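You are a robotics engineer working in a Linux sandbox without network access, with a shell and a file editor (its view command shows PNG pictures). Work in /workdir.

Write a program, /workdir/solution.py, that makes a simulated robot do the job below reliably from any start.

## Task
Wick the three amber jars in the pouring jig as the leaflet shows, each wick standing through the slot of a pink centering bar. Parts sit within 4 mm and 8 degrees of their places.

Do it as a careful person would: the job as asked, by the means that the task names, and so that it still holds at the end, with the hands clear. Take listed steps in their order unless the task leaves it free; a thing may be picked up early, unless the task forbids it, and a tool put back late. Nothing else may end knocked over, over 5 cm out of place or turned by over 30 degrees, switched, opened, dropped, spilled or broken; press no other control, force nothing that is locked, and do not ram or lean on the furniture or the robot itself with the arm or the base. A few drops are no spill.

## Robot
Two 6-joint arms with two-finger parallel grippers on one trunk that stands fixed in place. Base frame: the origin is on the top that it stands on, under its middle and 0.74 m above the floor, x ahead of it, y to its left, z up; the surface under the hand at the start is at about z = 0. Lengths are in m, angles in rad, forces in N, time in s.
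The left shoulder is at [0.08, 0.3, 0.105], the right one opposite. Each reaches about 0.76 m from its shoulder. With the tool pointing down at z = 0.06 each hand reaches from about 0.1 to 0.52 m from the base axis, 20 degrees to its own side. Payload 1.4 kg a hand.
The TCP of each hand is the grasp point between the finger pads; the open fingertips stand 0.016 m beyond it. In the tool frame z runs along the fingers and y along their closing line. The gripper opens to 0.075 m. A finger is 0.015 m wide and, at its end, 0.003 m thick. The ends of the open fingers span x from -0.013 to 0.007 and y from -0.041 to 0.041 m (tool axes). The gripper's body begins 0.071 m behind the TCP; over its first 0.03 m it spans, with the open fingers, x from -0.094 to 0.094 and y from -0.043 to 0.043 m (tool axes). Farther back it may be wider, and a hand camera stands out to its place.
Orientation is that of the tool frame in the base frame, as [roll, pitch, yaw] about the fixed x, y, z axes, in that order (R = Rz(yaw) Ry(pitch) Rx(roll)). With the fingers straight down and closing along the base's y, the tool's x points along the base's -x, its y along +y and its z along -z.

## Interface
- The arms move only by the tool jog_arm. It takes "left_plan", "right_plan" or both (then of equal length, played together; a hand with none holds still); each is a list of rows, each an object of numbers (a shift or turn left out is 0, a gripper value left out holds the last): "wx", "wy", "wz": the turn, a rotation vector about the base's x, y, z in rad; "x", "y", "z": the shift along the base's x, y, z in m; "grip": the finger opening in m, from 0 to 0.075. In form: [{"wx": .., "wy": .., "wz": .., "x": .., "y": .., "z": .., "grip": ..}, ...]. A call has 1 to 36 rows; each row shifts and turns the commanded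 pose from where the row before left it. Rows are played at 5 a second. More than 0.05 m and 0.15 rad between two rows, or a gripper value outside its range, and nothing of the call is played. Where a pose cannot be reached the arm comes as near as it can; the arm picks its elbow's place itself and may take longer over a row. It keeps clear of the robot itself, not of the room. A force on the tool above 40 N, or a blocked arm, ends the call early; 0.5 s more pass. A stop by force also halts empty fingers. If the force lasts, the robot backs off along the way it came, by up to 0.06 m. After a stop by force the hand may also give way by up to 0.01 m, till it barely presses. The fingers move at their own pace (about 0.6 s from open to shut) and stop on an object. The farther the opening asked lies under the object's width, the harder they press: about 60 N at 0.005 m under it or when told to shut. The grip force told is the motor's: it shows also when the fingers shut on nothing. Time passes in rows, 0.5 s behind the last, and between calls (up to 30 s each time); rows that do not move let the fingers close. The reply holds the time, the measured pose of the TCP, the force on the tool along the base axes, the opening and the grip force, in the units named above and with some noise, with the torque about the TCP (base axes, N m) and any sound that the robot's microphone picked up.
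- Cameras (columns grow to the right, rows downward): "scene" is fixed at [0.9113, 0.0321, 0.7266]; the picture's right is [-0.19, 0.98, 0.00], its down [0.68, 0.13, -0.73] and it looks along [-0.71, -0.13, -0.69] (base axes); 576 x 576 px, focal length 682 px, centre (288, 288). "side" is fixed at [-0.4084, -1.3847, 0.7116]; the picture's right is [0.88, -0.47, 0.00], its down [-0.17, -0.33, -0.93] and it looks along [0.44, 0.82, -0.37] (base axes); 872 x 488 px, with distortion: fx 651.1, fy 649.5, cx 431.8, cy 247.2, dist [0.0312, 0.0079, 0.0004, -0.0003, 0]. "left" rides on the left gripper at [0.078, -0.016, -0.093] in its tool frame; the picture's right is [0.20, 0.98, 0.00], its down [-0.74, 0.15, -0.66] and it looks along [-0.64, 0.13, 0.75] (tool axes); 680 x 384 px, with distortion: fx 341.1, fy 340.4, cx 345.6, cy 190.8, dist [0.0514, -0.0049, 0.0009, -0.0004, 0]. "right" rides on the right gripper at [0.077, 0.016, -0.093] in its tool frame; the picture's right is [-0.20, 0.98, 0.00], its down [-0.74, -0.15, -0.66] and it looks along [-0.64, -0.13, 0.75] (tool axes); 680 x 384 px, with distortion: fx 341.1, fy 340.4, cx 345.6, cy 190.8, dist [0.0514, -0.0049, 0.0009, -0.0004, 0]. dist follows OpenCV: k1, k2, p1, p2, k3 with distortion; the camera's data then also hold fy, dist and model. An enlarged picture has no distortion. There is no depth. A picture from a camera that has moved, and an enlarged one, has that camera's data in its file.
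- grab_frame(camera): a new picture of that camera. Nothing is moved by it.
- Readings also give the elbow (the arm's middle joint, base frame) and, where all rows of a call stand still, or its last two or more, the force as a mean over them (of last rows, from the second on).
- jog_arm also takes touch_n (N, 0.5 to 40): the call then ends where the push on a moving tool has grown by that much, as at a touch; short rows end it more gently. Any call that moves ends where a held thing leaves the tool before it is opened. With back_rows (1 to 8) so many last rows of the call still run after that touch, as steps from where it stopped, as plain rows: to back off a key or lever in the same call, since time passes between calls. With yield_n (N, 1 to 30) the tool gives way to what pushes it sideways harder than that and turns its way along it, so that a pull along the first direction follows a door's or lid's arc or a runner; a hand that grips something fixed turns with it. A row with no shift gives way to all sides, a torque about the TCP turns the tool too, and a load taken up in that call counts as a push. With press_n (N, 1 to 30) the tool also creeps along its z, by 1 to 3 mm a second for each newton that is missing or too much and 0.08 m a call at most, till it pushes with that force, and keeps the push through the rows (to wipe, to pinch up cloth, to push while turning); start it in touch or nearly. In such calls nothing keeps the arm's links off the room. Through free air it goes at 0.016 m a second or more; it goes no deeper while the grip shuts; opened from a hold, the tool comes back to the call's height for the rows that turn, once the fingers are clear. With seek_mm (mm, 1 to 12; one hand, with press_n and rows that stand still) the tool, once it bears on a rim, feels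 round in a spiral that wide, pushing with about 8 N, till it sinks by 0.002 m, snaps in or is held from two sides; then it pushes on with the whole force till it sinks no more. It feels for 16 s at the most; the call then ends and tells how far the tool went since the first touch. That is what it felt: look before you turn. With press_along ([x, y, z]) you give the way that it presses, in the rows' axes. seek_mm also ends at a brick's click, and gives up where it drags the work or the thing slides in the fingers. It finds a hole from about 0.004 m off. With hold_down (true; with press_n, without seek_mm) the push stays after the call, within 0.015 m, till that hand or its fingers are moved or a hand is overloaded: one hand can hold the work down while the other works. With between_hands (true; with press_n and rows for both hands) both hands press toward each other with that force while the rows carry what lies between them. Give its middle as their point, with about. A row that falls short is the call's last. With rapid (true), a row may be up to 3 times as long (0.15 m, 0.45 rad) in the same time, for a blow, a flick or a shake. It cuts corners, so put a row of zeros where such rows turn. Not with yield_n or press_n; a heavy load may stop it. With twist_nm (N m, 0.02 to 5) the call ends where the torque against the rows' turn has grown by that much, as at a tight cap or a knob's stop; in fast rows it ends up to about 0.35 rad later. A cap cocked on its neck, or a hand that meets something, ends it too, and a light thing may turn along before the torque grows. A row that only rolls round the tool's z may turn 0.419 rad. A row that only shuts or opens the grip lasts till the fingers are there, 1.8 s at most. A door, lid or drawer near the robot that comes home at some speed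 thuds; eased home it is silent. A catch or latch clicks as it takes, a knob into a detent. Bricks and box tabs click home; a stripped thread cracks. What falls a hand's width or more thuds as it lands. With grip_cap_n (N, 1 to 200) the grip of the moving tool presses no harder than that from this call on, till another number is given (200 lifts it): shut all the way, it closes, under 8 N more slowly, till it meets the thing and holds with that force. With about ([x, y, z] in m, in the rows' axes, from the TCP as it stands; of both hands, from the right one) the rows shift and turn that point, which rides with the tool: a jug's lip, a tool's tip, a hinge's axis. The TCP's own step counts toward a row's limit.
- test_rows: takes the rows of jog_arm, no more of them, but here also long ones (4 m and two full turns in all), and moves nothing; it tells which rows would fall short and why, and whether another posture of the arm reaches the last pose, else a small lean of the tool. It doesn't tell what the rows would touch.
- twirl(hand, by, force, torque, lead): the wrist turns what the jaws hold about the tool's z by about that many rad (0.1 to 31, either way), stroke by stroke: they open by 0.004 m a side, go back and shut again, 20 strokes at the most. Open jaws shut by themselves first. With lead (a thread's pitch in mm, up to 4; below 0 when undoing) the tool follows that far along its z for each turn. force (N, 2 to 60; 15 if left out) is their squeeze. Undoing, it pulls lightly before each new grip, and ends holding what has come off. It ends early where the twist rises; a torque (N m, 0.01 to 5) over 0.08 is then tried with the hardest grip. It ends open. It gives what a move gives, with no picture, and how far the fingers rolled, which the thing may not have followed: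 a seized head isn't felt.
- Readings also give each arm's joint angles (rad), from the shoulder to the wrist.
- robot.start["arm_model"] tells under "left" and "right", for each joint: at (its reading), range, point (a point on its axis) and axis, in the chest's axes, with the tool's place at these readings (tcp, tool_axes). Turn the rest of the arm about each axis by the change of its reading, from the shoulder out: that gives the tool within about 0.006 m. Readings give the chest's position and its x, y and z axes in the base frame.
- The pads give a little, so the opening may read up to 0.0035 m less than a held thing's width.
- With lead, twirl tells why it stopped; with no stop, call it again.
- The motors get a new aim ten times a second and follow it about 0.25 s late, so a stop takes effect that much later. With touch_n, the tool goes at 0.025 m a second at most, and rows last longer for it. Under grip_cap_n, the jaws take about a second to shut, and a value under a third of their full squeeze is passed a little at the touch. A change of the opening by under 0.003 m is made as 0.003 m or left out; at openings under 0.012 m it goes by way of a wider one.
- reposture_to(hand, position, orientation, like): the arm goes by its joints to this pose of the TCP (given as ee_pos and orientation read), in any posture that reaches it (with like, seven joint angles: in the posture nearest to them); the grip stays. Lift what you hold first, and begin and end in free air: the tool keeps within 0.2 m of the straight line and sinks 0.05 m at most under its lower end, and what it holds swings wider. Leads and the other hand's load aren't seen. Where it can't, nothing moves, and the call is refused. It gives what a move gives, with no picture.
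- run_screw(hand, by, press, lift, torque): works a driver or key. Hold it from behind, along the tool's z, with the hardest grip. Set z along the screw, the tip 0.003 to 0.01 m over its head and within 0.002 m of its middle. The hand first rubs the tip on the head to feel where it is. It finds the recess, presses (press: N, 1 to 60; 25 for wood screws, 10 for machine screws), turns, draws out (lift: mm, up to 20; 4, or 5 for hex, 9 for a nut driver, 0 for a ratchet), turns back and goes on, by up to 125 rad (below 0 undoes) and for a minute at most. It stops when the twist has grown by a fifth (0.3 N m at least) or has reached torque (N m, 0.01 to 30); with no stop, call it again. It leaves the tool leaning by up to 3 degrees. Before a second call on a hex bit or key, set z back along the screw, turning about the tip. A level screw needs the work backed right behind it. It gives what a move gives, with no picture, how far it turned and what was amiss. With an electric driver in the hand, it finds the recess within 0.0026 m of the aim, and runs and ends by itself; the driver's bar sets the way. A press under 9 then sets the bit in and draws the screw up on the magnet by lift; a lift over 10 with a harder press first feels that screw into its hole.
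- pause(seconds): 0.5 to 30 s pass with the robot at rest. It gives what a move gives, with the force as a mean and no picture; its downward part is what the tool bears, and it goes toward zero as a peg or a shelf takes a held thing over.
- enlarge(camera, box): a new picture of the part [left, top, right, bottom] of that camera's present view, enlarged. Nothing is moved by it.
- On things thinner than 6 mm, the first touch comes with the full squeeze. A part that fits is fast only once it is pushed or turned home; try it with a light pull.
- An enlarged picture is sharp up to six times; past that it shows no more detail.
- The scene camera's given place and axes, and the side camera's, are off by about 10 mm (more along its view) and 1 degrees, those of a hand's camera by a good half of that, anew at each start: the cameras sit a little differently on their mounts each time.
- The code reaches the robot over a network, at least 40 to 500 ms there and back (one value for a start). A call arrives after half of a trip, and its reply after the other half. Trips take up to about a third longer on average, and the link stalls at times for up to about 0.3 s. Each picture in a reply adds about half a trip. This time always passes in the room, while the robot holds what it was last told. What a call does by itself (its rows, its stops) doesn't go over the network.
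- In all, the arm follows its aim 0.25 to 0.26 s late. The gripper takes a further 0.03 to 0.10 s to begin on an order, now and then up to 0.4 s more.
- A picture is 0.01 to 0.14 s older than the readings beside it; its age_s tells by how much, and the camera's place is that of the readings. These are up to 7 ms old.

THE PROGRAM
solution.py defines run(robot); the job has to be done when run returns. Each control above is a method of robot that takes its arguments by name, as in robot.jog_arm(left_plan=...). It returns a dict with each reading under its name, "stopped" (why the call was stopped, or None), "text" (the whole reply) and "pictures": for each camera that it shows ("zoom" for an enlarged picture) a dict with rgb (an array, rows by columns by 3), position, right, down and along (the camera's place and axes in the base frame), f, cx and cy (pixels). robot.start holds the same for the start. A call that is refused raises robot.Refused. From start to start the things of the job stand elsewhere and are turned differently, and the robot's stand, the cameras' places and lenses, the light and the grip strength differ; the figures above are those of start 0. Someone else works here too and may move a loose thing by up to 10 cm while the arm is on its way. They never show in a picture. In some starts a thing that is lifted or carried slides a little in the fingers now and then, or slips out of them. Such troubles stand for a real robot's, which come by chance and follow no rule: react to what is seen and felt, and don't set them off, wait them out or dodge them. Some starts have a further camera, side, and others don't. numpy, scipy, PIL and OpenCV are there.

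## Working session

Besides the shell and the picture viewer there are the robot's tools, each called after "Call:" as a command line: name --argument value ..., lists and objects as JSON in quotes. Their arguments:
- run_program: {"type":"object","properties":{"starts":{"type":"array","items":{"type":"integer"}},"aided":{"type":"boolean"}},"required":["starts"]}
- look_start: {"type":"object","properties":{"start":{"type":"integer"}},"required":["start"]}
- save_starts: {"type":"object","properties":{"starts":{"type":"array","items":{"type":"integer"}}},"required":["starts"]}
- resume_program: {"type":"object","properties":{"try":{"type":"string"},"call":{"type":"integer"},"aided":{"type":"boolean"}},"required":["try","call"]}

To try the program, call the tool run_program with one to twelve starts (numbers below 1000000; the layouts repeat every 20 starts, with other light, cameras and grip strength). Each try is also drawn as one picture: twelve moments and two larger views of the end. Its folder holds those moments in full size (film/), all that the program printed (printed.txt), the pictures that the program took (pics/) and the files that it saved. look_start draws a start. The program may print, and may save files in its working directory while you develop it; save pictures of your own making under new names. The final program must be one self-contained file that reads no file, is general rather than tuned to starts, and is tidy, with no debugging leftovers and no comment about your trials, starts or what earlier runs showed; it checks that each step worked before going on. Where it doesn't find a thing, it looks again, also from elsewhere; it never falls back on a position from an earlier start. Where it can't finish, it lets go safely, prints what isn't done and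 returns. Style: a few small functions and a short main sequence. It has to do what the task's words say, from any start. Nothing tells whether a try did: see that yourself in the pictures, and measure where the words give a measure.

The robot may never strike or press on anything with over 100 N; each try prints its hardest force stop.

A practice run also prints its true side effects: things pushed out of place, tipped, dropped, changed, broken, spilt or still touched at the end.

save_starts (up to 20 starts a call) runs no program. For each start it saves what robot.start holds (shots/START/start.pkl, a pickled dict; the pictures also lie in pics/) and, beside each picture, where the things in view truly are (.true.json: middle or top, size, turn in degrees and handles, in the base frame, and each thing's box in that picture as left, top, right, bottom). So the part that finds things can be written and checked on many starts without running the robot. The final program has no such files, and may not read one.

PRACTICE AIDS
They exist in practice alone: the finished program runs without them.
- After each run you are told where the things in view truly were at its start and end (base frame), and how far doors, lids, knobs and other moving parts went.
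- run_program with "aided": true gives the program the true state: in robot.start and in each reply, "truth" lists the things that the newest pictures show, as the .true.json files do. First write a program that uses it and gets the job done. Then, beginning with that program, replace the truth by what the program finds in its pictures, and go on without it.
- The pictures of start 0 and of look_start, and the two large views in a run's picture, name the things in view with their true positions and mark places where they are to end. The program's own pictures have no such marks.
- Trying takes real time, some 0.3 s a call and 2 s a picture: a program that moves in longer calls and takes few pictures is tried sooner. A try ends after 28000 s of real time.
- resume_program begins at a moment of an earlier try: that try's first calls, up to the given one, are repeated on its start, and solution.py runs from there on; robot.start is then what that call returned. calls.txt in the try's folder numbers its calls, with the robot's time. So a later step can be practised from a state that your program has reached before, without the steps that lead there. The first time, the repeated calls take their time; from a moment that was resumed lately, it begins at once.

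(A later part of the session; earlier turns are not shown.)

```bash
cd /workdir && cat src/g_*.py src/h_*.py
```

```text
# ---------------------------------------------------------------- finding things

SPOTS = np.array([(x, y, 0) for x in np.arange(0.06, 0.58, 0.005) for y in np.arange(-0.5, 0.5, 0.005)])
FAINT, CLEAR = 0.28, 0.35
HEADINGS = [rot(angle * DEG * Z) for angle in range(0, 360, 12)]


def votes(colour, points, views, others, alike=()):
    """How well the points have the colour, as a mean over the views that see them before nothing of like colour."""
    total, count = np.zeros(len(points)), np.zeros(len(points))
    for view in views:
        seen, eye = np.flatnonzero(view.sees(points, others)), view.T[:3, 3]
        for body in alike:
            seen = seen[np.isinf(first_hit(eye, unit(points[seen] - eye), body, 2 * MM))]
        if len(seen):
            pixels, depth = view.project(points[seen])
            reach = 0.002 * view.focal[0] / np.median(depth)
            rgb, pixels = view.patch(pixels, 3 * reach + 4)
            fit = cv2.dilate(colour_map(rgb, colour), np.ones((2 * round(reach) + 1,) * 2))
            total[seen] += cv2.GaussianBlur(fit, (0, 0), reach / 2)[tuple(pixels.round().astype(int).T[::-1])]
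            count[seen] += 1
    return total / (count + 0.3)


def guesses(colour, probes, middles, rest, views, others, count):
    """The likeliest poses by colour alone. A probe is a point and +1 or -1: whether it should have the colour."""
    alike = [body for body in others if {body.shape.colour, colour} <= {'amber', 'wick'}]
    middles = middles[votes(colour, middles + rest @ probes[0, :3], views, others, alike) > 0.2]
    points = middles[:, None, None] + np.array([probes[:, :3] @ (turn @ rest).T for turn in HEADINGS])
    cells, which = np.unique((points.reshape(-1, 3) / 0.002).round().astype(int) @ [1 << 24, 1 << 12, 1],
                             return_index=True, return_inverse=True)[1:]
    fits = votes(colour, points.reshape(-1, 3)[cells], views, others, alike)[which].reshape(points.shape[:3])
    scores, found = fits ** (2 - probes[:, 3]) @ probes[:, 3] / np.sum(probes[:, 3] > 0), []
    while len(found) < count and scores.max(initial=0) > 0.2:
        i, k = np.unravel_index(scores.argmax(), scores.shape)
        found.append((scores[i, k], pose(middles[i], HEADINGS[k] @ rest)))
        scores[norm(middles - middles[i], axis=1) < 0.025] = 0
    return found


def find_jig(view):
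    """How well the jig agrees with this one view, and its pose by that view."""
    spots = probes(box((44, -44, 128, -128), (0, 34, -34), (0,)) + box(POCKETS, (36, -36), (0,)),
                   box(range(-120, 121, 60), (65, -65), (-11,)) + box((155, -155), (25, -25), (-11,)))
    best = 0, None
    for _, T in guesses('wood', spots, SPOTS[::3] + JIG_TOP * Z, np.eye(3), [view], [], 4):
        foot = pose((BOARD_TOP - JIG_TOP) * Z, rot(np.pi * (T[0, 1] < 0) * Z))
        jig = Body(T @ foot, JIG, spread(np.array([8, 8, 15]), 3.5))
        search(jig, [(view, jig)], [], [10, 7, 5, 3, 2])
        jig.prior = jig.local
        refine([jig], [(view, jig), (view, Body(np.eye(4), BOARD, parent=jig))], [jig], [6, 3, 2, 1])
        score, share = agreement([(view, jig)], [])
        best = max(best, (score * min(1, 1.5 * share), jig.T), key=lambda entry: entry[0])
    return best


def best_views(thing, views, others, count=4):
    """The views that show most of the thing, largest."""
    points = apply(thing.T, thing.shape.cloud)
    worth = [view.sees(points, others, thing).mean() ** 2 * np.sqrt(view.focal[0] / view.project(points)[1].mean())
             for view in views]
    return [views[i] for i in np.argsort(worth)[::-1][:count] if worth[i] > 0.15 * max(worth) + 1]


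def fit_loosely(thing, views, others):
    """Fits a thing that may be some millimetres off; returns how well it then agrees."""
    pairs = [(view, thing) for view in best_views(thing, views, others)]
    search(thing, pairs, others, [5, 4, 3, 2, 1.5])
    thing.loosen(3)
    refine([thing], pairs, others, [3, 2, 1.5])
    return agreement(pairs, others, 3)[0]


def verdict(thing, pairs, others):
    """How well a thing agrees, with the faint edges of glass made up for; neither faint nor clear if it is hidden."""
    score, share = agreement(pairs, others)
    return np.interp(share, (0.01, 0.04), ((FAINT + CLEAR) / 2, score * (1.4 if thing.kind is JARS else 1)))


def absent(thing, views, others):
    """Whether some view looks at where the thing was, and none shows its colour there."""
    points = apply(thing.T, thing.kind.probes[thing.kind.probes[:, 3] > 0, :3])
    others = [other for other in others if other is not thing]
    views = [view for view in views if view.sees(points, others).mean() > 0.8]
    return max((votes(thing.shape.colour, points, [view], others).mean() for view in views), default=1) < 0.15


def candidates(cell, kind, T):
    """What a hint may stand for: colour does not tell every heading, nor whether it leans on the board's edge."""
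    angles = (0, 180) if abs(T[2, 2]) < 0.5 else (0, 60, 120) if kind is WICKS else (0,)
    around = np.array(ring(0.02 + np.abs(kind.shape.cloud[:, :2]).max(), 0))
    heights = cell.ground(T[:3, 3] + around)
    downhill = unit((heights.max() - heights) @ around)
    for R in (rot(angle * DEG * Z) @ T[:3, :3] for angle in angles):
        for height in np.unique(heights[heights < JIG_TOP] if heights.min() < JIG_TOP else heights):
            yield Thing(kind, kind.resting(R, T[:3, 3], lambda points: height), True)
        for tilt in (11, 22) if np.ptp(heights) and kind is not WICKS else ():
            yield Thing(kind, kind.resting(rot(np.cross(Z, downhill) * tilt * DEG) @ R, T[:3, 3], cell.ground), False)


def plausibility(cell, thing):
    """Favours things that stand upright and level, and that neither float nor sink in."""
    points = apply(thing.T, thing.shape.cloud)
    off = points[:, 2].min() - cell.ground(thing.T[None, :3, 3] if thing.level else points).min()
    return 0.03 * thing.level - 0.05 * (not thing.upright) - 25 * max(0, abs(off) - 0.002)


def identify(cell, kind, hints, views):
    """The thing that fits best near the hinted poses, after its score."""
    return max(((fit_loosely(thing, views, cell.solids()) + plausibility(cell, thing), thing)
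                for T in hints for thing in candidates(cell, kind, T)), key=lambda entry: entry[0])


def find_in_places(cell, kind, views):
    """Adds the things of a kind that stand in their places and are not known yet."""
    for place in cell.places(kind):
        lacking = [other for other in KINDS if all(thing.kind is not other for thing in cell.at(place))]
        if len(cell.all(kind)) < 3 and lacking[:1] == [kind]:
            thing = Thing(kind, place, True)
            if fit_loosely(thing, views, cell.solids()) > CLEAR:
                cell.things.append(thing)


def find(cell, kind, views, spots):
    """Adds the loose things of a kind that the views show at the spots and that are not known yet."""
    free = lambda T: all(other.shape.distance(apply(inv(other.T), T[:3, 3])) > 0.004 for other in cell.things)
    missing, ground, hints, found = 3 - len(cell.all(kind)), cell.ground(spots), [], []
    for rest, height in itertools.product(kind.rests, np.unique(ground)) if missing else []:
        middles = spots[ground == height] + (height - (kind.shape.cloud @ rest[2]).min()) * Z
        hints += guesses(kind.shape.colour, kind.probes, middles, rest, views, cell.solids(), 5)
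    hints.sort(key=lambda hint: -hint[0])
    for _ in range(missing + 3):
        hints = [hint for hint in hints if free(hint[1])]
        if not hints or sum(worth > 1.8 * hints[0][0] for worth, _ in found) >= missing:
            break
        near = [norm((T - hints[0][1])[:2, 3]) < 0.025 for _, T in hints]
        poses = {round(T[2, 2], 1): T for (vote, T), here in zip(hints[::-1], near[::-1])
                 if here and vote > 0.7 * hints[0][0]}
        score, thing = identify(cell, kind, poses.values(), views)
        thing.sure |= thing.upright and not cell.doubted
        if score + 0.5 * max(0, hints[0][0] - 0.6) > FAINT and free(thing.T):
            cell.things.append(thing)
            found.append((score * hints[0][0] * (3 if thing.upright else 2) * 0.7 ** cell.doubts(thing), thing))
        hints = [hint for hint, here in zip(hints, near) if not here]
    for _, thing in sorted(found, key=lambda entry: -entry[0])[missing:]:
        cell.things.remove(thing)


def find_all(cell, views, spots):
    for kind in KINDS:
        find_in_places(cell, kind, views)
        find(cell, kind, views, spots)


# ---------------------------------------------------------------- the workplace

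def zoom_box(lens, T, points):
    """A box round the points in the picture of a camera at this pose; None if they are out of it."""
    local = apply(inv(T), points)
    flat = local[:, :2] / np.maximum(local[:, 2:], 1e-3)
    flat = flat * (1 + lens.get('dist', [0])[0] * np.minimum(np.sum(flat ** 2, 1, keepdims=True), 2))
    pixels, size = flat * lens['f'] + (lens['cx'], lens['cy']), np.array(lens['rgb'].shape[1::-1])
    middle = (pixels.min(0) + pixels.max(0)) / 2
    half = size / 2 * np.clip(np.max((np.ptp(pixels, axis=0) + 16) / size), 1 / 5, 1)
    if np.all((middle > 0) & (middle < size)):
        middle = np.clip(middle, half, size - half)
        return [round(edge) for edge in np.r_[middle - half, middle + half]]


class Cell:
    """The robot, and what it knows of the things before it. The jig fixes the frame."""

    def __init__(self, robot):
        self.robot, self.jig, self.surveys = robot, None, 0
        self.things, self.ghosts, self.doubted, self.shunned, self.spared = [], [], [], [], [-X]
        self.arms = [Arm(self, side, robot.start) for side in ('left', 'right')]
        self.cameras, self.greys, self.aim = list(self.arms), defaultdict(list), np.eye(4)
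        self.lens = robot.start['pictures']['scene']
        self.scene = Body(camera_pose(self.lens), cov=spread(12, 1))
        self.trunk = Body(np.eye(4), TRUNK)
        self.fixed, self.leaflet = [self.trunk], []

    def all(self, kind):
        return [thing for thing in self.things if thing.kind is kind]

    def solids(self):
        return self.fixed + self.things

    def ground(self, points):
        """The height of the table, the board or the jig at these points."""
        return np.max([np.where(body.shape.distance(apply(inv(body.T), points * (X + Y) + (top - MM) * Z)) < 0, top, 0)
                       for body, top in ((self.board, BOARD_TOP), (self.jig, JIG_TOP))], 0)

    def places(self, kind):
        return [self.jig.T @ pose((x * MM, 0, kind.seat)) for x in POCKETS]

    def at(self, place):
        """The things that stand in or over the same pocket."""
        return [thing for thing in self.things if thing.parent is None and norm((thing.T - place)[:2, 3]) < 0.02]

    def over(self, place):
        """The things that reach over the pocket with any part."""
        return [thing for thing in self.things
                if norm((apply(thing.T, thing.shape.cloud) - place[:3, 3])[:, :2], axis=1).min() < 0.03]

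    def forget(self, thing):
        """Gives up a thing that may not be where it was thought to be; till the next search the hands still avoid it."""
        self.things.remove(thing)
        self.ghosts += [] if thing.parent else [thing]
        self.doubted.append(thing.T[:3, 3])

    def doubts(self, thing):
        """How often a thing was given up at this spot."""
        return sum(norm((spot - thing.T[:3, 3])[:2]) < 0.015 for spot in self.doubted)

    def robot_parts(self, arms):
        return [part for arm in arms for part in arm.parts(arm.hand, arm.gap) + arm.links(arm.q) + [arm.shoulder]]

    def obstacles(self, arm, but):
        """All that the arm's hand must keep clear of, but for the things named."""
        others = self.robot_parts([other for other in self.arms if other is not arm])
        return [body for body in self.solids() + self.ghosts + self.leaflet if body not in but] + others + [arm.shoulder]

    def view(self, arm=None, focus=None):
        """A new picture from an arm's camera or the scene's; with a focus, enlarged round those points if they show."""
        name, lens, parent, mount = (arm.side, arm.lens, arm.hand, arm.mount) if arm else \
            ('scene', self.lens, self.scene, np.eye(4))
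        blockers = self.robot_parts([other for other in self.arms if other is not arm])
        blockers += arm.parts(arm.hand, arm.gap)[:3] if arm else []
        if focus is None:
            picture = self.robot.grab_frame(camera=name)['pictures'][name]
        else:
            box = zoom_box(lens, parent.T @ mount, focus)
            if not box or View(lens, mount, parent, blockers).sees(focus, self.leaflet).mean() < 0.2:
                return None
            picture = self.robot.enlarge(camera=name, box=box)['pictures']['zoom']
        return self.balanced(View(picture, mount, parent, blockers), self.greys[name])

    def balanced(self, view, greys):
        """Takes the colour cast out of a view, by how the grey board looks to its camera."""
        if self.jig and len(greys) < 9:
            points = apply(self.jig.T, np.array(box(range(-220, 221, 20), range(70, 190, 15), (0,))) * MM)
            columns, rows = view.project(points[view.sees(points, self.solids())])[0].astype(int).T
            greys += [np.median(view.image[rows, columns], 0) + 1] if len(rows) > 60 else []
        if greys:
            grey = np.median(greys, 0)
            view.white = 255 * np.clip(grey / grey.max(), 0.75, 1) * np.clip(grey.max() / 165, 0.6, 1)
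        return view

    def calibrate(self, arm):
        """Finds where the arm's camera sits, from the fingers in its pictures."""
        mount, pairs = Body(arm.mount, cov=spread(np.array([4.5, 4.5, 9]), 0.4)), []
        for gap in (0.03, OPEN):
            arm.grip(gap)
            view = View(self.robot.grab_frame(camera=arm.side)['pictures'][arm.side], np.eye(4), mount)
            pairs += [(view, finger) for finger in arm.parts(None, arm.gap)[:2]]
        search(mount, pairs, [], [5, 4, 3, 2, 1.5, 1, 1])
        refine([mount], pairs, [], [2, 1, 1])
        arm.mount = mount.T

    def anchor(self, view):
        """Looks for the jig in a view. The first to show it fixes the frame; the scene camera is set right by it."""
        score, T = find_jig(view)
        if score < 0.42:
            return False
        first = not self.jig
        if first:
            self.jig = Body(pose((*T[:2, 3], BOARD_TOP), rot(np.arctan2(T[1, 0], T[0, 0]) * Z)), JIG)
            self.board, self.leaflet = Body(self.jig.T, BOARD), [Body(self.jig.T, LEAFLET)]
            self.fixed += [self.jig, self.board]
        if view.parent is self.scene:
            self.scene.local = self.jig.T @ inv(T) @ self.scene.T
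            self.scene.prior = self.scene.prior if first else self.scene.local
            refine([self.scene], [(view, self.jig), (view, self.board)], self.solids(), [2, 1])
            self.scene.expect(self.scene.T, self.scene.doubt + spread(0.2, 0.02))
            self.cameras.append(None)
        return True

    def overview(self):
        """The scene camera's view in a list, which is empty while that camera cannot be set right."""
        view = self.view()
        return [view] if None in self.cameras or self.anchor(view) else []

    def fix(self, arm, view, q):
        """Corrects the arm by the jig and the board in a view taken at these joint angles; tells whether they showed.

        While the arm may still be far off, only a fit of the pockets' rims is believed.
        """
        hand, pairs, known = view.parent, [(view, self.jig), (view, self.board)], arm.fixes >= 3
        hand.expect(*arm.chain.predict(q)[:2])
        best = 0.2, hand.prior, None
        for spans in ([], [5, 3, 2], [12, 9, 7, 5, 3, 2], [20, 16, 12, 9, 7, 5, 3, 2]):
            hand.local = hand.prior
            search(hand, pairs[:1], self.solids(), spans)
            refine([hand], pairs, self.solids(), [5, 3, 2, 1])
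            rims, share = agreement(pairs[:1], self.solids(), outlines=False)
            score = max(rims - 0.1, known and agreement(pairs[:1], self.solids())[0])
            if score > best[0] + 0.02 and share > 0.15 and hand.surprise() < 40:
                best = score, hand.local, hand.doubt
            if best[0] > 0.45 or known and len(spans) > 3:
                break
        _, hand.local, hand.doubt = best
        if hand.doubt is None:
            return False
        arm.chain.learn(q, hand)
        arm.fixes += 1
        arm.renew()
        return True

    def station(self, arm):
        """Where an idle arm waits, its camera looking at the jig from a little before its line."""
        return arm.lookout(self.jig.T[0, 3] + 0.15, arm.sign * self.jig.T[1, 3] + 0.28, -80, 35, 0.17)

    def outlooks(self, arm):
        """Poses from which the arm's camera sees the jig and the table round it; others at each survey."""
        x, y, swing = self.jig.T[0, 3], arm.sign * self.jig.T[1, 3], (0, 1, -1)[self.surveys % 3]
        return [arm.lookout(x - 0.06, y + 0.05, -15 + 25 * swing, 0, 0.18),
                arm.lookout(x + 0.15, y + 0.1, -125, 5 - 15 * swing, 0.18),
                arm.lookout(0.21 + 0.03 * swing, 0.15, 25 + 20 * swing, 0),
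                arm.lookout(0.22 - 0.04 * swing, 0.43, -90, 0), self.station(arm)]

    def start(self):
        """Raises the arms, calibrates their cameras and finds the jig."""
        first = View(self.lens, np.eye(4), self.scene, self.robot_parts(self.arms))
        for arm in self.arms:
            arm.travel(arm.lookout(0.24, 0.24, -80, 15, 0.21), 0.2)
        for arm in self.arms:
            self.calibrate(arm)
        found = self.anchor(self.view()) or self.anchor(first)
        for x, y, heading in ((0.3, 0.42, -60), (0.15, 0.5, 20), (0.2, 0.17, -30)):
            if not found:
                for arm in self.arms:
                    arm.travel(arm.lookout(x, y, heading, 10, 0.21), 0.2)
                found = any(self.anchor(self.view(arm)) for arm in (None, *self.arms))
        if not found:
            raise Trouble('the jig is not to be seen')

    def survey(self):
        """Looks over the table with every camera."""
        views, unfixed = [], []
        for arm in self.arms:
            for T in self.outlooks(arm):
                arm.travel(arm.reachable(T), 0.17)
                views.append(self.view(arm))
                if not self.fix(arm, views[-1], arm.q):
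                    unfixed.append((arm, views[-1], arm.q))
        for arm, view, q in unfixed:
            self.fix(arm, view, q)
        self.trunk.local = pose(np.mean([arm.chain.errors[6:9] for arm in self.arms], 0) * (X + Y))
        self.surveys += 1
        if min(arm.fixes for arm in self.arms) < 2:
            raise Trouble('a hand camera does not make out the jig')
        return views + self.overview()

    def park(self, arm):
        """Sends the arm to its station, unless it is there; returns the views that this gave."""
        if norm((arm.hand.T - self.station(arm))[:3, 3]) < 0.02:
            return []
        arm.travel(self.station(arm), 0.15)
        arm.grip(OPEN)
        return [self.refresh(arm)]

    def make_way(self, arm, poses):
        """Parks the other arm, and turns it aside if the hand would come near it over these poses."""
        other, = set(self.arms) - {arm}
        self.park(other)
        raised = [shifted(T, rise * Z) for T in poses for rise in (0.03, 0.08, 0.13)]
        if min(arm.room(T, OPEN, self.robot_parts([other])) for T in raised) < 0.025:
            other.travel(other.lookout(0.33, 0.5, -55, 35, 0.17), 0.15)

    def refresh(self, arm):
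        """Checks the arm's pose against the jig; returns the view."""
        view = self.view(arm)
        self.fix(arm, view, arm.q)
        view.parent = arm.hand
        return view

    def zooms(self, focus):
        """Enlarged views of the points from each camera that has them in sight."""
        return [view for view in (self.view(camera, focus) for camera in self.cameras) if view]

    def close_views(self, things):
        return self.zooms(np.vstack([apply(thing.T, 1.35 * thing.shape.cloud) for thing in things]))

    def look(self, arm, things):
        """Fits the cameras and the things to close pictures; returns how well each thing agrees with them."""
        views = self.close_views(things)
        own = {thing: [(view, thing) for view in views] for thing in things}
        for thing in things:
            seek(thing, own[thing], self.solids(), 8)
        eyes = [other.hand for other in self.arms] + [self.scene]
        pairs = list(itertools.product(views, things + [self.jig, self.board]))
        refine(eyes + things, pairs, self.solids(), [3, 2, 1.5, 1])
        scores = [verdict(thing, own[thing], self.solids()) for thing in things]
        if min(scores) > CLEAR:
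            arm.chain.learn(arm.q, arm.hand)
        self.scene.local = self.scene.prior
        for other in self.arms:
            other.renew()
        return scores
```

```bash
cd /workdir && cat src/i_*.py src/j_*.py src/k_*.py
```

```text
# ---------------------------------------------------------------- planning

BACK, HOVER, RELEASE, GRAZE = 0.045, 0.009, 0.011, -0.002
Move = namedtuple('Move', 'cost arm thing grasp take goal entry')
NO_MOVE = Move(np.inf, *[None] * 6)


def backed(T, distance=BACK):
    """The tool's pose drawn back along the fingers."""
    return T @ pose(-distance * Z)


def least_room(cell, arm, ways, gap, obstacles):
    """The hand's clearance at its poses and well above them. The leaflet's shape is ample, so it counts for less."""
    room = min(arm.room(shifted(ways[1], 0.07 * Z), gap, obstacles + cell.leaflet) - 0.004,
               *(arm.room(T, gap, obstacles) for T in ways))
    leaflet = min(arm.room(T, gap, cell.leaflet) for T in ways)
    return min(room, max(leaflet, leaflet / 6))


def easiest(cell, arm, takes, rise, but):
    """Of tool poses the one that the arm takes best, also drawn back and raised: its cost and index.

    At a high cost the hand may graze something, as a fingertip does that slides over the board's edge.
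    """
    costs, poses, gaps = map(np.array, zip(*takes))
    ways = np.array([poses, poses @ backed(np.eye(4)), pose(rise * Z) @ poses])
    q, margin = arm.chain.solve(ways)
    margin, reach = margin.reshape(3, -1).min(0), norm(poses[:, :2, 3] - arm.shoulder.T[:2, 3], axis=1)
    costs = costs + 0.15 * q[:len(poses), 5] ** 2 + 3 * reach ** 2 + np.maximum(0, 2 - margin / (6 * DEG)) ** 2
    for failed in cell.shunned:
        costs += 5 * np.all(np.abs(ways - failed) < (0.2, 0.2, 0.2, 0.012), axis=(2, 3)).any(0)
    best, obstacles = (np.inf, 0), cell.obstacles(arm, but + cell.leaflet)
    for i in np.argsort(costs):
        if margin[i] > 2 * DEG and costs[i] < best[0] and arm.room(poses[i], gaps[i], []) > 0:
            room = least_room(cell, arm, ways[:, i], gaps[i], obstacles + arm.links(q[i])[:1])
            cost = costs[i] + max(0, 2 - room / 0.006) ** 2 + 10 * max(0, 1 - room / MM)
            if room > GRAZE and cost < best[0] and arm.may_go(poses[i], 0):
                best = min(best, (cost + 6 * (not arm.may_go(poses[i], 0.004)), i))
    return best


def taking(cell, arm, thing, grasp, place):
    """The easiest way to take the thing by this grasp where it lies so, in the thing's frame."""
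    takes = [Take(cost, turn @ T, gap) for turn in thing.kind.turns if (place @ turn @ grasp.T)[2, 2] < -0.25
             for cost, T, gap in grasp.takes]
    if not takes:
        return Take(np.inf, None, None)
    cost, i = easiest(cell, arm, [take._replace(T=place @ take.T) for take in takes], 0.02, [thing, *cell.at(place)])
    return takes[i]._replace(cost=cost)


def leaving(cell, arm, grasp, goals, entry, but):
    """The cost of bringing a part to the easiest of the goals (each after its own cost), and that goal."""
    takes = [Take(cost, goal @ grasp.T, grasp.width + RELEASE) for cost, goal in goals]
    cost, i = easiest(cell, arm, takes, entry + HOVER, but)
    return cost, goals[i][1]


def direct_moves(cell, kind, things, places):
    """For each thing and each place the easiest move between them."""
    table = [[NO_MOVE for _ in places] for _ in things]
    for arm, grasp in itertools.product(cell.arms, kind.grasps):
        takes = [taking(cell, arm, thing, grasp, thing.T) for thing in things]
        goals = [leaving(cell, arm, grasp, [(0, place @ turn) for turn in kind.turns], kind.entry, cell.at(place))
                 for place in places]
        for (row, thing, take), (k, (cost, goal)) in itertools.product(zip(table, things, takes), enumerate(goals)):
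            if take.cost + cost < row[k].cost:
                row[k] = Move(take.cost + cost, arm, thing, grasp, take, goal, kind.entry)
    return table


def righting(cell, thing, place):
    """What it would cost to stand the thing upright from this pose."""
    grasps = [grasp for grasp in thing.kind.helpers if thing.kind.stands(grasp)]
    return min(20, *(taking(cell, arm, thing, grasp, place).cost for arm in cell.arms for grasp in grasps))


def free_spots(cell, thing, radius):
    """Spots on the board before the jig with room for this radius, each after a cost for what lies near."""
    spots = apply(cell.jig.T, np.array(box(range(-200, 201, 50), (105, 150), (0,))) * MM)
    others = np.vstack([apply(other.T, other.shape.cloud) for other in cell.things if other is not thing] + cell.spared)
    rooms = norm(spots[:, None, :2] - others[:, :2], axis=2).min(1) - radius
    roomy = [i for i in np.argsort(-rooms) if rooms[i] >= min(0.012, rooms.max())]
    return [(max(0, 3 - rooms[i] / 0.012) ** 2, spots[i]) for i in roomy]


def setting_down(cell, arm, thing, grasp):
    """The cost of setting the thing on a free spot, and the pose to leave it in."""
    standing = thing.kind.stands(grasp)
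    goals = [(cost, thing.kind.resting(R @ grasp.down, spot, cell.ground))
             for cost, spot in free_spots(cell, thing, norm(thing.shape.cloud @ grasp.down[:2].T, axis=1).max())
             for R in HEADINGS[::2 if standing else 4]]
    if not standing:
        goals = [(cost + righting(cell, thing, goal), goal) for cost, goal in goals[:64] if goal[0, 2] < 0.3]
    return leaving(cell, arm, grasp, goals, 0, [thing])


def relay(cell, thing):
    """A move that sets the thing on a free spot, where it is easier to take."""
    best = NO_MOVE
    for grasp, arm in itertools.product(thing.kind.grasps + thing.kind.helpers, cell.arms):
        take = taking(cell, arm, thing, grasp, thing.T)
        if take.cost < best.cost:
            cost, goal = setting_down(cell, arm, thing, grasp)
            if take.cost + cost < best.cost:
                best = Move(take.cost + cost, arm, thing, grasp, take, goal, 0)
    return best


def cheapest(moves):
    return min(moves, key=lambda move: move.cost, default=NO_MOVE)


def next_move(cell, kind, things, places):
    """The next move toward filling the places with the things; what lies in a place's way goes first."""
    for place in places:
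        blocking = [thing for other in KINDS[KINDS.index(kind):] for thing in cell.over(place) if thing.kind is other]
        if blocking:
            if len(blocking) > 1 or blocking[0].kind is not kind:
                return relay(cell, blocking[-1])
            things, places = blocking, [place]
            break
    table = direct_moves(cell, kind, things, places)
    pairings = [[row[k] for row, k in zip(table, order)] for order in itertools.permutations(range(len(places)))]
    move = cheapest(min(pairings, key=lambda moves: sum(min(move.cost, 30) for move in moves)))
    if move.cost < 20:
        return move
    return cheapest([move._replace(cost=move.cost - 15)] + [relay(cell, thing) for thing in things])


def clearing(cell, kind, things, places):
    """A move that takes a loose neighbour out of the room that the hand needs for one of the things."""
    known = cell.things
    loose = [other for other in known if other not in things and cell.ground(other.T[None, :3, 3]) < JIG_TOP]
    cell.things = [thing for thing in known if thing not in loose]
    cost, arm, thing, _, take, _, _ = next_move(cell, kind, things, places)
    cell.things = known
    if np.isinf(cost):
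        return NO_MOVE
    hand = [part for T in (take.T, backed(take.T)) for part in arm.parts(Body(thing.T @ T), take.gap)]
    points = np.vstack([apply(part.T, part.shape.cloud) for part in hand])
    cell.spared = [points[points[:, 2] < 0.12]]
    near = [other for other in loose if clearance(hand, [other]) < min(0.008, clearance(hand, []))]
    move = cheapest(relay(cell, other) for other in near)
    cell.spared = [-X]
    return move._replace(cost=cost + 10) if np.isfinite(move.cost) else move


def plan(cell, kind, things, places):
    """The next move. Where there is none, the things are given up, so that they are looked for anew."""
    if not things:
        raise Trouble(f'a {kind.name} is not to be seen')
    move = next_move(cell, kind, things, places)
    if move.cost > 25:
        move = cheapest([move, clearing(cell, kind, things, places)])
    if np.isinf(move.cost):
        for thing in things:
            cell.forget(thing)
        raise Trouble(f'no {kind.name} can be taken where it lies')
    return move


# ---------------------------------------------------------------- handling

TIPPING = [pose(np.array((x, 0, z)) * MM) @ turned((0, tilt, 0))
           for x, z, tilt in ((2, 11, -7), (2, 5.2, -7), (-3, 5.2, -7), (-3, 0, 0), (0, 0, 0))]


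def sight(cell, arm, thing, mm):
    """Measures a resting thing anew. Where it was given up before and found again, a fainter fit will do."""
    thing.loosen(mm)
    if cell.look(arm, [thing])[0] < (FAINT if cell.doubts(thing) else CLEAR):
        cell.forget(thing)
        raise Trouble(f'a {thing.kind.name} is not where it was')


def approach(cell, move):
    """Brings the open fingers over the part, and looks whether all still lies where it did."""
    arm, thing = move.arm, move.thing
    cell.make_way(arm, [thing.T @ move.take.T, move.goal @ move.grasp.T])
    arm.grip(move.take.gap)
    arm.travel(backed(thing.T @ move.take.T), 0.13)
    views = [cell.refresh(arm), *cell.overview()]
    for other in [other for other in cell.things if absent(other, views, cell.solids())]:
        if absent(other, cell.close_views([other]), cell.solids()):
            cell.forget(other)
            raise Trouble(f'a {other.kind.name} has been moved')
    sight(cell, arm, thing, 4)
    arm.settle(backed(thing.T @ move.take.T, BACK - 0.008), 1.5 * MM)
    sight(cell, arm, thing, 2)


def let_go(arm, gap):
    """Opens the fingers and draws them back."""
    if arm.load:
        arm.load.loosen(2)
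        arm.load = None
    arm.grip(min(OPEN, gap))
    arm.step(backed(arm.hand.T, 0.012))
    arm.step(arm.reachable(backed(arm.hand.T, BACK - 0.012)), 0.012)


def pick(cell, move):
    """Grips the part and lifts it clear of what it stood on or in."""
    arm, thing, grasp = move.arm, move.thing, move.grasp
    holders = [place for place in cell.places(thing.kind) if thing in cell.at(place)]
    rise = max([0.01] + [(place - thing.T)[2, 3] + thing.kind.entry + HOVER for place in holders])
    if arm.advance(thing.T @ move.take.T, 0.008) < 0.004:
        arm.grip(0)
    if not arm.holds(grasp):
        let_go(arm, move.take.gap)
        cell.forget(thing)
        raise Trouble(f'the fingers did not get a {thing.kind.name}')
    arm.load, thing.grasp = thing, grasp
    thing.grip(arm, inv(grasp.T), 3)
    arm.step(arm.reachable(shifted(arm.hand.T, rise * Z)))


def line_up(cell, move):
    """Holds the part just over its goal, a bar over the wick's tip; returns that pose."""
    arm, thing, unclear = move.arm, move.thing, []
    things = [thing] + (cell.at(move.goal) if move.entry else [])
    over = shifted(move.goal, (move.entry + HOVER) * Z)
    arm.travel(shifted(over, 0.003 * Z) @ inv(thing.local))
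    cell.refresh(arm)
    for mm in (3, 1.5, 1, 1):
        thing.grip(arm, thing.local, mm)
        for below in things[1:]:
            below.loosen(4 if below in unclear else 1)
        unclear = [other for other, score in zip(things, cell.look(arm, things)) if score < FAINT]
        if thing in unclear:
            raise Trouble(f'the {thing.kind.name} does not sit in the fingers as it was gripped')
        for wick in set(things[1:]) & set(cell.all(WICKS)):
            over[:2, 3] = apply(wick.T, 0.046 * Z)[:2]
        if mm < 3 and not unclear and norm((over - thing.T)[:2, 3]) < 1.2 * MM:
            break
        arm.settle(over @ inv(thing.local))
    if unclear:
        cell.forget(unclear[0])
        raise Trouble(f'a {unclear[0].kind.name} does not show in its place')
    return over


def way_down(move, over):
    """The part's poses down to the goal. A bar is threaded on the wick, then tipped into the jar one end first."""
    if move.thing.kind is BARS and move.entry:
        return [shifted(over, -0.02 * Z), *(move.goal @ TIPPING)]
    return [move.goal]


def is_open(arm, jar):
    """Feels with the shut fingertips whether a standing jar is open at the top."""
    above = pose(jar.T[:3, 3] + 0.058 * Z, tool_down(arm.bearing(jar.T[:3, 3]), 10 * DEG))
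    arm.travel(above)
    arm.grip(0.004)
    short = arm.advance(shifted(above, -0.026 * Z))
    arm.step(above)
    return short < 0.005


def lower(cell, move):
    """Brings the part down to its goal; where it is held up, backs out and lines it up again."""
    arm, thing = move.arm, move.thing
    for slack in (1.6 * MM, 2 * MM, 4 * MM) if move.entry else (6 * MM,) * 2:
        way, mark = way_down(move, line_up(cell, move)), len(arm.trail)
        if all(arm.advance(T @ inv(thing.local), 0.004) < 0.006 for T in way) and (thing.T - move.goal)[2, 3] < slack:
            return
        arm.retrace(mark)
    raise Trouble(f'the {thing.kind.name} does not go down')


def put(cell, move):
    """Sets the part down, lets go of it and looks how it stands. A bar's slot has drawn its wick to the middle."""
    arm, thing = move.arm, move.thing
    lower(cell, move)
    let_go(arm, move.grasp.width + RELEASE)
    if not move.entry:
        thing.local = thing.kind.resting(thing.kind.settled(thing.T[:3, :3]), thing.T[:3, 3], cell.ground)
    thing.level, thing.seatings = True, thing.seatings + bool(move.entry)
    sight(cell, arm, thing, 1.5 if move.entry else 7)
    for wick in set(cell.at(move.goal)) & set(cell.all(WICKS)) if thing.kind is BARS and move.entry else []:
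        wick.local = shifted(move.goal, (WICKS.seat - BARS.seat) * Z)
    if thing.upright and not thing.sure:
        thing.local, thing.sure = thing.T @ turned((0 if is_open(arm, thing) else 180, 0, 0)), True
    cell.park(arm)


def unload(cell):
    """Sets down whatever a hand still holds: on a free spot or, with no way there, right below."""
    for arm in [arm for arm in cell.arms if arm.load]:
        thing = arm.load
        goal = setting_down(cell, arm, thing, thing.grasp)[1]
        try:
            arm.travel(shifted(goal, 0.02 * Z) @ inv(thing.local))
        except Trouble:
            if not arm.load:
                raise
            cell.shunned.append(arm.hand.T)
            goal = thing.kind.resting(thing.T[:3, :3], thing.T[:3, 3], cell.ground)
        arm.advance(goal @ inv(thing.local))
        let_go(arm, thing.grasp.width + RELEASE)
        cell.forget(thing)


# ---------------------------------------------------------------- the job

def misfit(thing, place):
    """How far a thing is from a place, as a share of what is allowed."""
    off = inv(place) @ thing.T
    turn = 0 if thing.kind is JARS else np.arcsin(min(1, abs(off[1, 0])))
    return max(norm(off[:3, 3] * (1, 1, 1.3)) / 0.004, max(np.arccos(np.clip(off[2, 2], -1, 1)), turn) / (8 * DEG))


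def seated(thing, place):
    """Whether it is well within what is allowed; once it has been set in again, less to spare will do."""
    return misfit(thing, place) < 0.6 + 0.15 * np.clip(thing.seatings, 1, 3)


def pending(cell, kind):
    """The things of a kind that are not in a place, and the places that lack one."""
    things, places = cell.all(kind), cell.places(kind)
    return ([thing for thing in things if not any(seated(thing, place) for place in places)],
            [place for place in places if not any(seated(thing, place) for thing in things)])


def take_stock(cell, near):
    """Looks for the things that are not accounted for: near where they were given up, then all over the table."""
    views = [cell.refresh(arm) for arm in cell.arms] if near else []
    for arm in cell.arms if cell.surveys else []:
        views += cell.park(arm)
    if near:
        around = cell.doubted[-1] * (X + Y) + np.array(ring(0.11, 0.01, 8) + ring(0.09, 0.09, 8))
        views += cell.overview() + cell.zooms(around)
        spots = SPOTS[norm(SPOTS[:, None, :2] - np.array(cell.doubted)[-3:, :2], axis=2).min(1) < 0.13]
        find_all(cell, views, spots)
    if len(cell.things) < 9:
        find_all(cell, views + cell.survey(), SPOTS)
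    cell.ghosts.clear()


def inspect(cell):
    """Measures everything once more, with the hands clear."""
    for arm in cell.arms:
        cell.park(arm)
    for place in cell.places(JARS):
        things = cell.at(place)
        for thing in things:
            thing.loosen(2 if thing.kind is WICKS else 1)
        for thing, score in zip(things, cell.look(cell.arms[0], things)):
            if score < CLEAR:
                cell.forget(thing)
                raise Trouble(f'a {thing.kind.name} does not show in its place')


def next_kind(cell):
    return next((kind for kind in KINDS if pending(cell, kind)[1]), None)


def proceed(cell, failures):
    """Makes the next move of the job, from what is seen now: jars first, then wicks, then bars."""
    unload(cell)
    if len(cell.things) < 9 and (failures or cell.surveys < 3):
        take_stock(cell, near=bool(cell.doubted) and failures < 3)
    kind = next_kind(cell)
    if kind:
        move = plan(cell, kind, *pending(cell, kind))
        approach(cell, move)
        pick(cell, move)
        put(cell, move)
    if not next_kind(cell):
        inspect(cell)


def withdraw(cell):
    """Leaves the hands empty and clear of the work."""
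    unload(cell)
    for arm in cell.arms:
        cell.park(arm)


def attempt(step, cell, *arguments):
    """Runs a step and tells whether it went through; the pose that it failed at is shunned from then on."""
    try:
        step(cell, *arguments)
        return True
    except (Trouble, cell.robot.Refused) as trouble:
        print('Trouble:', trouble)
        cell.shunned.append(cell.aim)
        return False


def work(cell):
    """Goes on till the job is done or too many moves in a row have failed."""
    failures = 0
    for _ in range(50):
        failures = 0 if attempt(proceed, cell, failures) else failures + 1
        if failures > 7 or not failures and not next_kind(cell):
            break
    any(attempt(withdraw, cell) for _ in range(3))


def report(cell):
    for kind in KINDS:
        left = len(pending(cell, kind)[1]) if cell.jig else 3
        print(f'Not done: {left} of the 3 {kind.name}s not in place.' if left else f'All {kind.name}s are in place.')


def run(robot):
    cell = Cell(robot)
    if attempt(Cell.start, cell):
        work(cell)
    report(cell)
```

```bash
cd /workdir && cat dev/t26.py && cat dev/t43.py && cat dev/mc.sh && cat dev/t44.py && awk 'length>120{print FILENAME": "FNR": "length}' src/*.py
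```

```text
"""Whole jobs with a perfect robot and no pictures, things being moved at random: t26.py FIRST LAST"""
from t16 import *
LOG=[]
def jog(arm,rows):
    T=arm.reading
    for r in rows:
        if 'grip' in r: arm.gap=max(r['grip'],CUR[0].grasp.width) if r['grip']==0 else r['grip']; continue
        T=pose(T[:3,3]+[r.get(k,0) for k in 'xyz'],rot([r.get(k,0) for k in('wx','wy','wz')])@T[:3,:3])
    if ENDQ: arm.q=ENDQ.pop(); ENDQ.clear()
    arm.reading=arm.chain.frames(arm.q[None])[0][0]; arm.hand=Body(arm.chain.true_frames(arm.q[None])[0][0])
    if arm.load: arm.load.parent=arm.hand
ENDQ=[]; CUR=[None]
orows=Arm.rows
def rows(arm,path,*a): ENDQ[:]=[path[-1]]; return [{}]
Arm.rows=rows; Arm.jog=jog
Arm.may_go=lambda arm,T,n: norm(apply(T,-.12*Z)[:2]-arm.chain.points[0,:2])>0.122+n
Cell.refresh=lambda c,a:None; Cell.overview=lambda c:[]; Cell.look=lambda c,a,t:[.8]*len(t)
absent=lambda *a:False
def take_stock(c,near):
    for t in c.every:
        if t not in c.things: t.level=True; t.loosen(1); c.things.append(t)
is_open=lambda *a:True
oplan=plan
def plan(c,kind,things,places):
    m=oplan(c,kind,things,places); rng=c.rng
    if rng.random()<0.5 and c.moves<5 and m.thing.upright:
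        th=m.thing
        for _ in range(60):
            p=th.T[:3,3]+rot(rng.uniform(0,7)*Z)@X*rng.uniform(.03,.1); R=rot(rng.uniform(-.3,.3)*Z)@kind.settled(th.T[:3,:3]); T=kind.resting(R,p,c.ground); h=c.ground(apply(T,th.shape.cloud))
            if np.ptp(h)==0 and h[0]<JIG_TOP and p[0]>.12 and p[0]<.54 and clearance([Body(shifted(T,.02*Z),th.shape)],[o for o in c.things if o is not th]+[c.trunk]+[a.shoulder for a in c.arms],.02)>.008 and apply(inv(c.jig.T),apply(T,th.shape.cloud))[:,1].max()<.245 and clearance([Body(shifted(T,.005*Z),th.shape)],[c.jig])>.004:
                th.local=T; th.level=True; c.moves+=1; LOG.append('mv%s(%d,%d)'%(kind.name[0],p[0]*1000,p[1]*1000)); m=oplan(c,kind,things,places); break
    CUR[0]=m; LOG.append('%s%s%s'%(m.arm.side[0].upper(),m.thing.kind.name[0],'' if m.entry else '*')+('%.0f'%m.cost if m.cost>8 else '')); return m
omw=Cell.make_way
def mw(c,arm,poses):
    omw(c,arm,poses); o,=set(c.arms)-{arm}
    if norm((o.hand.T-c.station(o))[:3,3])>.02: LOG.append('aside')
Cell.make_way=mw
real=print
def print(*a,**k):
    t='['+' '.join(map(str,a[1:]))+']'
    if t not in LOG[-1:]: LOG.append(t)
import t16
for k in 'absent take_stock is_open plan print'.split(): setattr(t16,k,globals()[k])
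if __name__=='__main__':
  for n in range(int(sys.argv[1]),int(sys.argv[2])+1):
    c=make(n%20); c.rng=np.random.default_rng(n); c.moves=0 if n>=20 else 9; c.surveys=1; c.every=list(c.things); LOG.clear(); t0=time.time()
    for t in c.things: t.local=pose(t.T[:3,3]+c.rng.normal(0,.0008,3),rot(c.rng.normal(0,1*DEG,3))@t.T[:3,:3])
    for a in c.arms: a.chain.errors[:12]=c.rng.normal(0,1,12)*np.r_[[1.2*DEG]*6,.005,.005,.003,[.4*DEG]*3]; a.q=a.chain.solve(c.station(a))[0][0]; a.renew()
    if n>=1000: c.moves=9
    for a in c.arms: a.reading=a.chain.frames(a.q[None])[0][0]
    work(c); real(n,'%.0fs'%(time.time()-t0),'FAIL' if next_kind(c) else 'ok',*LOG,flush=True)
"""t43.py FIRST LAST: a part falls near where it lay (edges and true leaflet included); can the planner get it home?"""
import t26
from t26 import *
from scipy.optimize import minimize
CASES=[('ju',JARS,(0,0,0),.02),('jl',JARS,(0,90,0),.05),('jl',JARS,(0,90,0),.05),('bu',BARS,(0,0,0),.03),('bu',BARS,(0,0,0),.03),('bs',BARS,(90,0,0),.03),('bi',BARS,(180,0,0),.03),('wf',WICKS,(0,96,0),.04)]
TRUELEAF=Shape('white',[box((-210,210),(250,450),(-12,))+box((-210,210),(357,390),(255,))],20)
def fall(n):
    rng=np.random.default_rng(n); name,kind,turn,sd=CASES[n%8]; L=int(rng.integers(20)); c=make(L)
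    for k in KINDS[:KINDS.index(kind)]:
        for t,p in zip(c.all(k),c.places(k)): t.local=p; t.level=True
    ts=c.all(kind); rng.shuffle(ts); ps=c.places(kind); rng.shuffle(ps)
    for t,p in list(zip(ts,ps))[:2]: t.local=p; t.level=True
    th=ts[-1]; home=th.T[:3,3].copy()
    for _ in range(500):
        spot=home+np.r_[rng.normal(0,sd,2),0]; R=rot(rng.uniform(0,7)*Z)@turned(turn)[:3,:3]; T=kind.resting(R,spot,c.ground)
        g=c.ground(apply(T,th.shape.cloud)); th.level=np.ptp(g)==0
        if g.max()>.02: continue
        if not th.level:
            d=inv(c.jig.T)@T; p=d[:3,3]; ax=c.jig.T[:3,0] if min(abs(p[1]+.065),abs(p[1]-.215))<abs(abs(p[0])-.25) else c.jig.T[:3,1]
            if name=='jl' and abs(T[:3,2]@ax)>.6 and c.ground(p[None]*0+T[:3,3])[0]==0: continue
            Ts=[kind.resting(rot(ax*a*DEG)@R,spot,c.ground) for a in range(-30,31,2)]; i=15
            while True:
                j=min((k for k in(i,i-1,i+1) if 0<=k<31),key=lambda k:Ts[k][2,3])
                if j==i: break
                i=j
            if i in(0,30): continue
            T=Ts[i]; th.level=i==15
        th.local=T
        if clearance([Body(shifted(T,.03*Z),th.shape)],[Body(shifted(o.T,.03*Z),o.shape) for o in [o for o in c.things if o is not th]+[c.jig,Body(c.jig.T,TRUELEAF),c.trunk]+[a.shoulder for a in c.arms]])>0.0003: break
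    c.rng=rng; c.moves=9; c.surveys=1; c.every=list(c.things)
    for a in c.arms: a.reading=a.chain.frames(a.q[None])[0][0]
    return name,L,c,th
def describe(c,th):
    d=inv(c.jig.T)@th.T; ax=d[:3,0 if th.kind is BARS else 2]
    return 'base(%d,%d) jig(%d,%d) ax%.0f %s'%(*(th.T[:2,3]*1000),*(d[:2,3]*1000),np.degrees(np.arctan2(ax[1],ax[0])),'' if th.level else 'lean')
if __name__=='__main__':
  ns=range(int(sys.argv[1]),int(sys.argv[2])+1) if len(sys.argv)==3 else map(int,sys.argv[1].split(','))
  for n in ns:
    name,L,c,th=fall(n); what=describe(c,th); LOG.clear(); t0=time.time(); fails=0
    for _ in range(12):
        fails=0 if attempt(proceed,c,fails) else fails+1
        if fails>2 or not pending(c,th.kind)[1] or 'can be taken' in LOG[-1]: break
    real(n,name,'L%d'%L,what,'%.0fs'%(time.time()-t0),'FAIL' if pending(c,th.kind)[1] else 'ok',*LOG,flush=True)
#!/bin/bash
# mc.sh OUT N: falls 0..N-1 on two cores
export OMP_NUM_THREADS=1; cd /workdir/dev; h=$(($2/2))
python3 t43.py 0 $((h-1)) > /tmp/fa.txt 2>&1 & sleep 2; python3 t43.py $h $(($2-1)) > /tmp/fb.txt 2>&1; wait
cat /tmp/fa.txt /tmp/fb.txt > $1; grep -v " ok " $1 | cut -c1-150; awk '{n[$2]++; if($0~/FAIL/)f[$2]++} END{for(k in n) printf "%s %d/%d  ", k,f[k]+0,n[k]}' $1
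"""jars leaning over the board's far edge"""
from t43 import *
for L,x,y,tilt in eval(sys.argv[1]):
    c=make(L); ts=c.all(JARS); th=max(ts,key=lambda t:t.T[0,3]); ps=c.places(JARS)
    for t,p in zip([t for t in ts if t is not th],ps): t.local=p; t.level=True
    th.local=JARS.resting(rot(Y*tilt*DEG),apply(c.jig.T,np.array([x,y,0])*MM),c.ground); th.level=tilt in(0,90,-90)
    c.rng=np.random.default_rng(0); c.moves=9; c.surveys=1; c.every=list(c.things)
    for a in c.arms: a.reading=a.chain.frames(a.q[None])[0][0]
    what=describe(c,th)+' z%d'%(th.T[2,3]*1000); LOG.clear(); t0=time.time(); fails=0
    for _ in range(12):
        fails=0 if attempt(proceed,c,fails) else fails+1
        if fails>2 or not pending(c,th.kind)[1] or 'can be taken' in LOG[-1]: break
    real('L%d'%L,what,tilt,'%.0fs'%(time.time()-t0),'FAIL' if pending(c,th.kind)[1] else 'ok',*LOG,flush=True)
src/h_cell.py: 53: 121
src/h_cell.py: 68: 121
```

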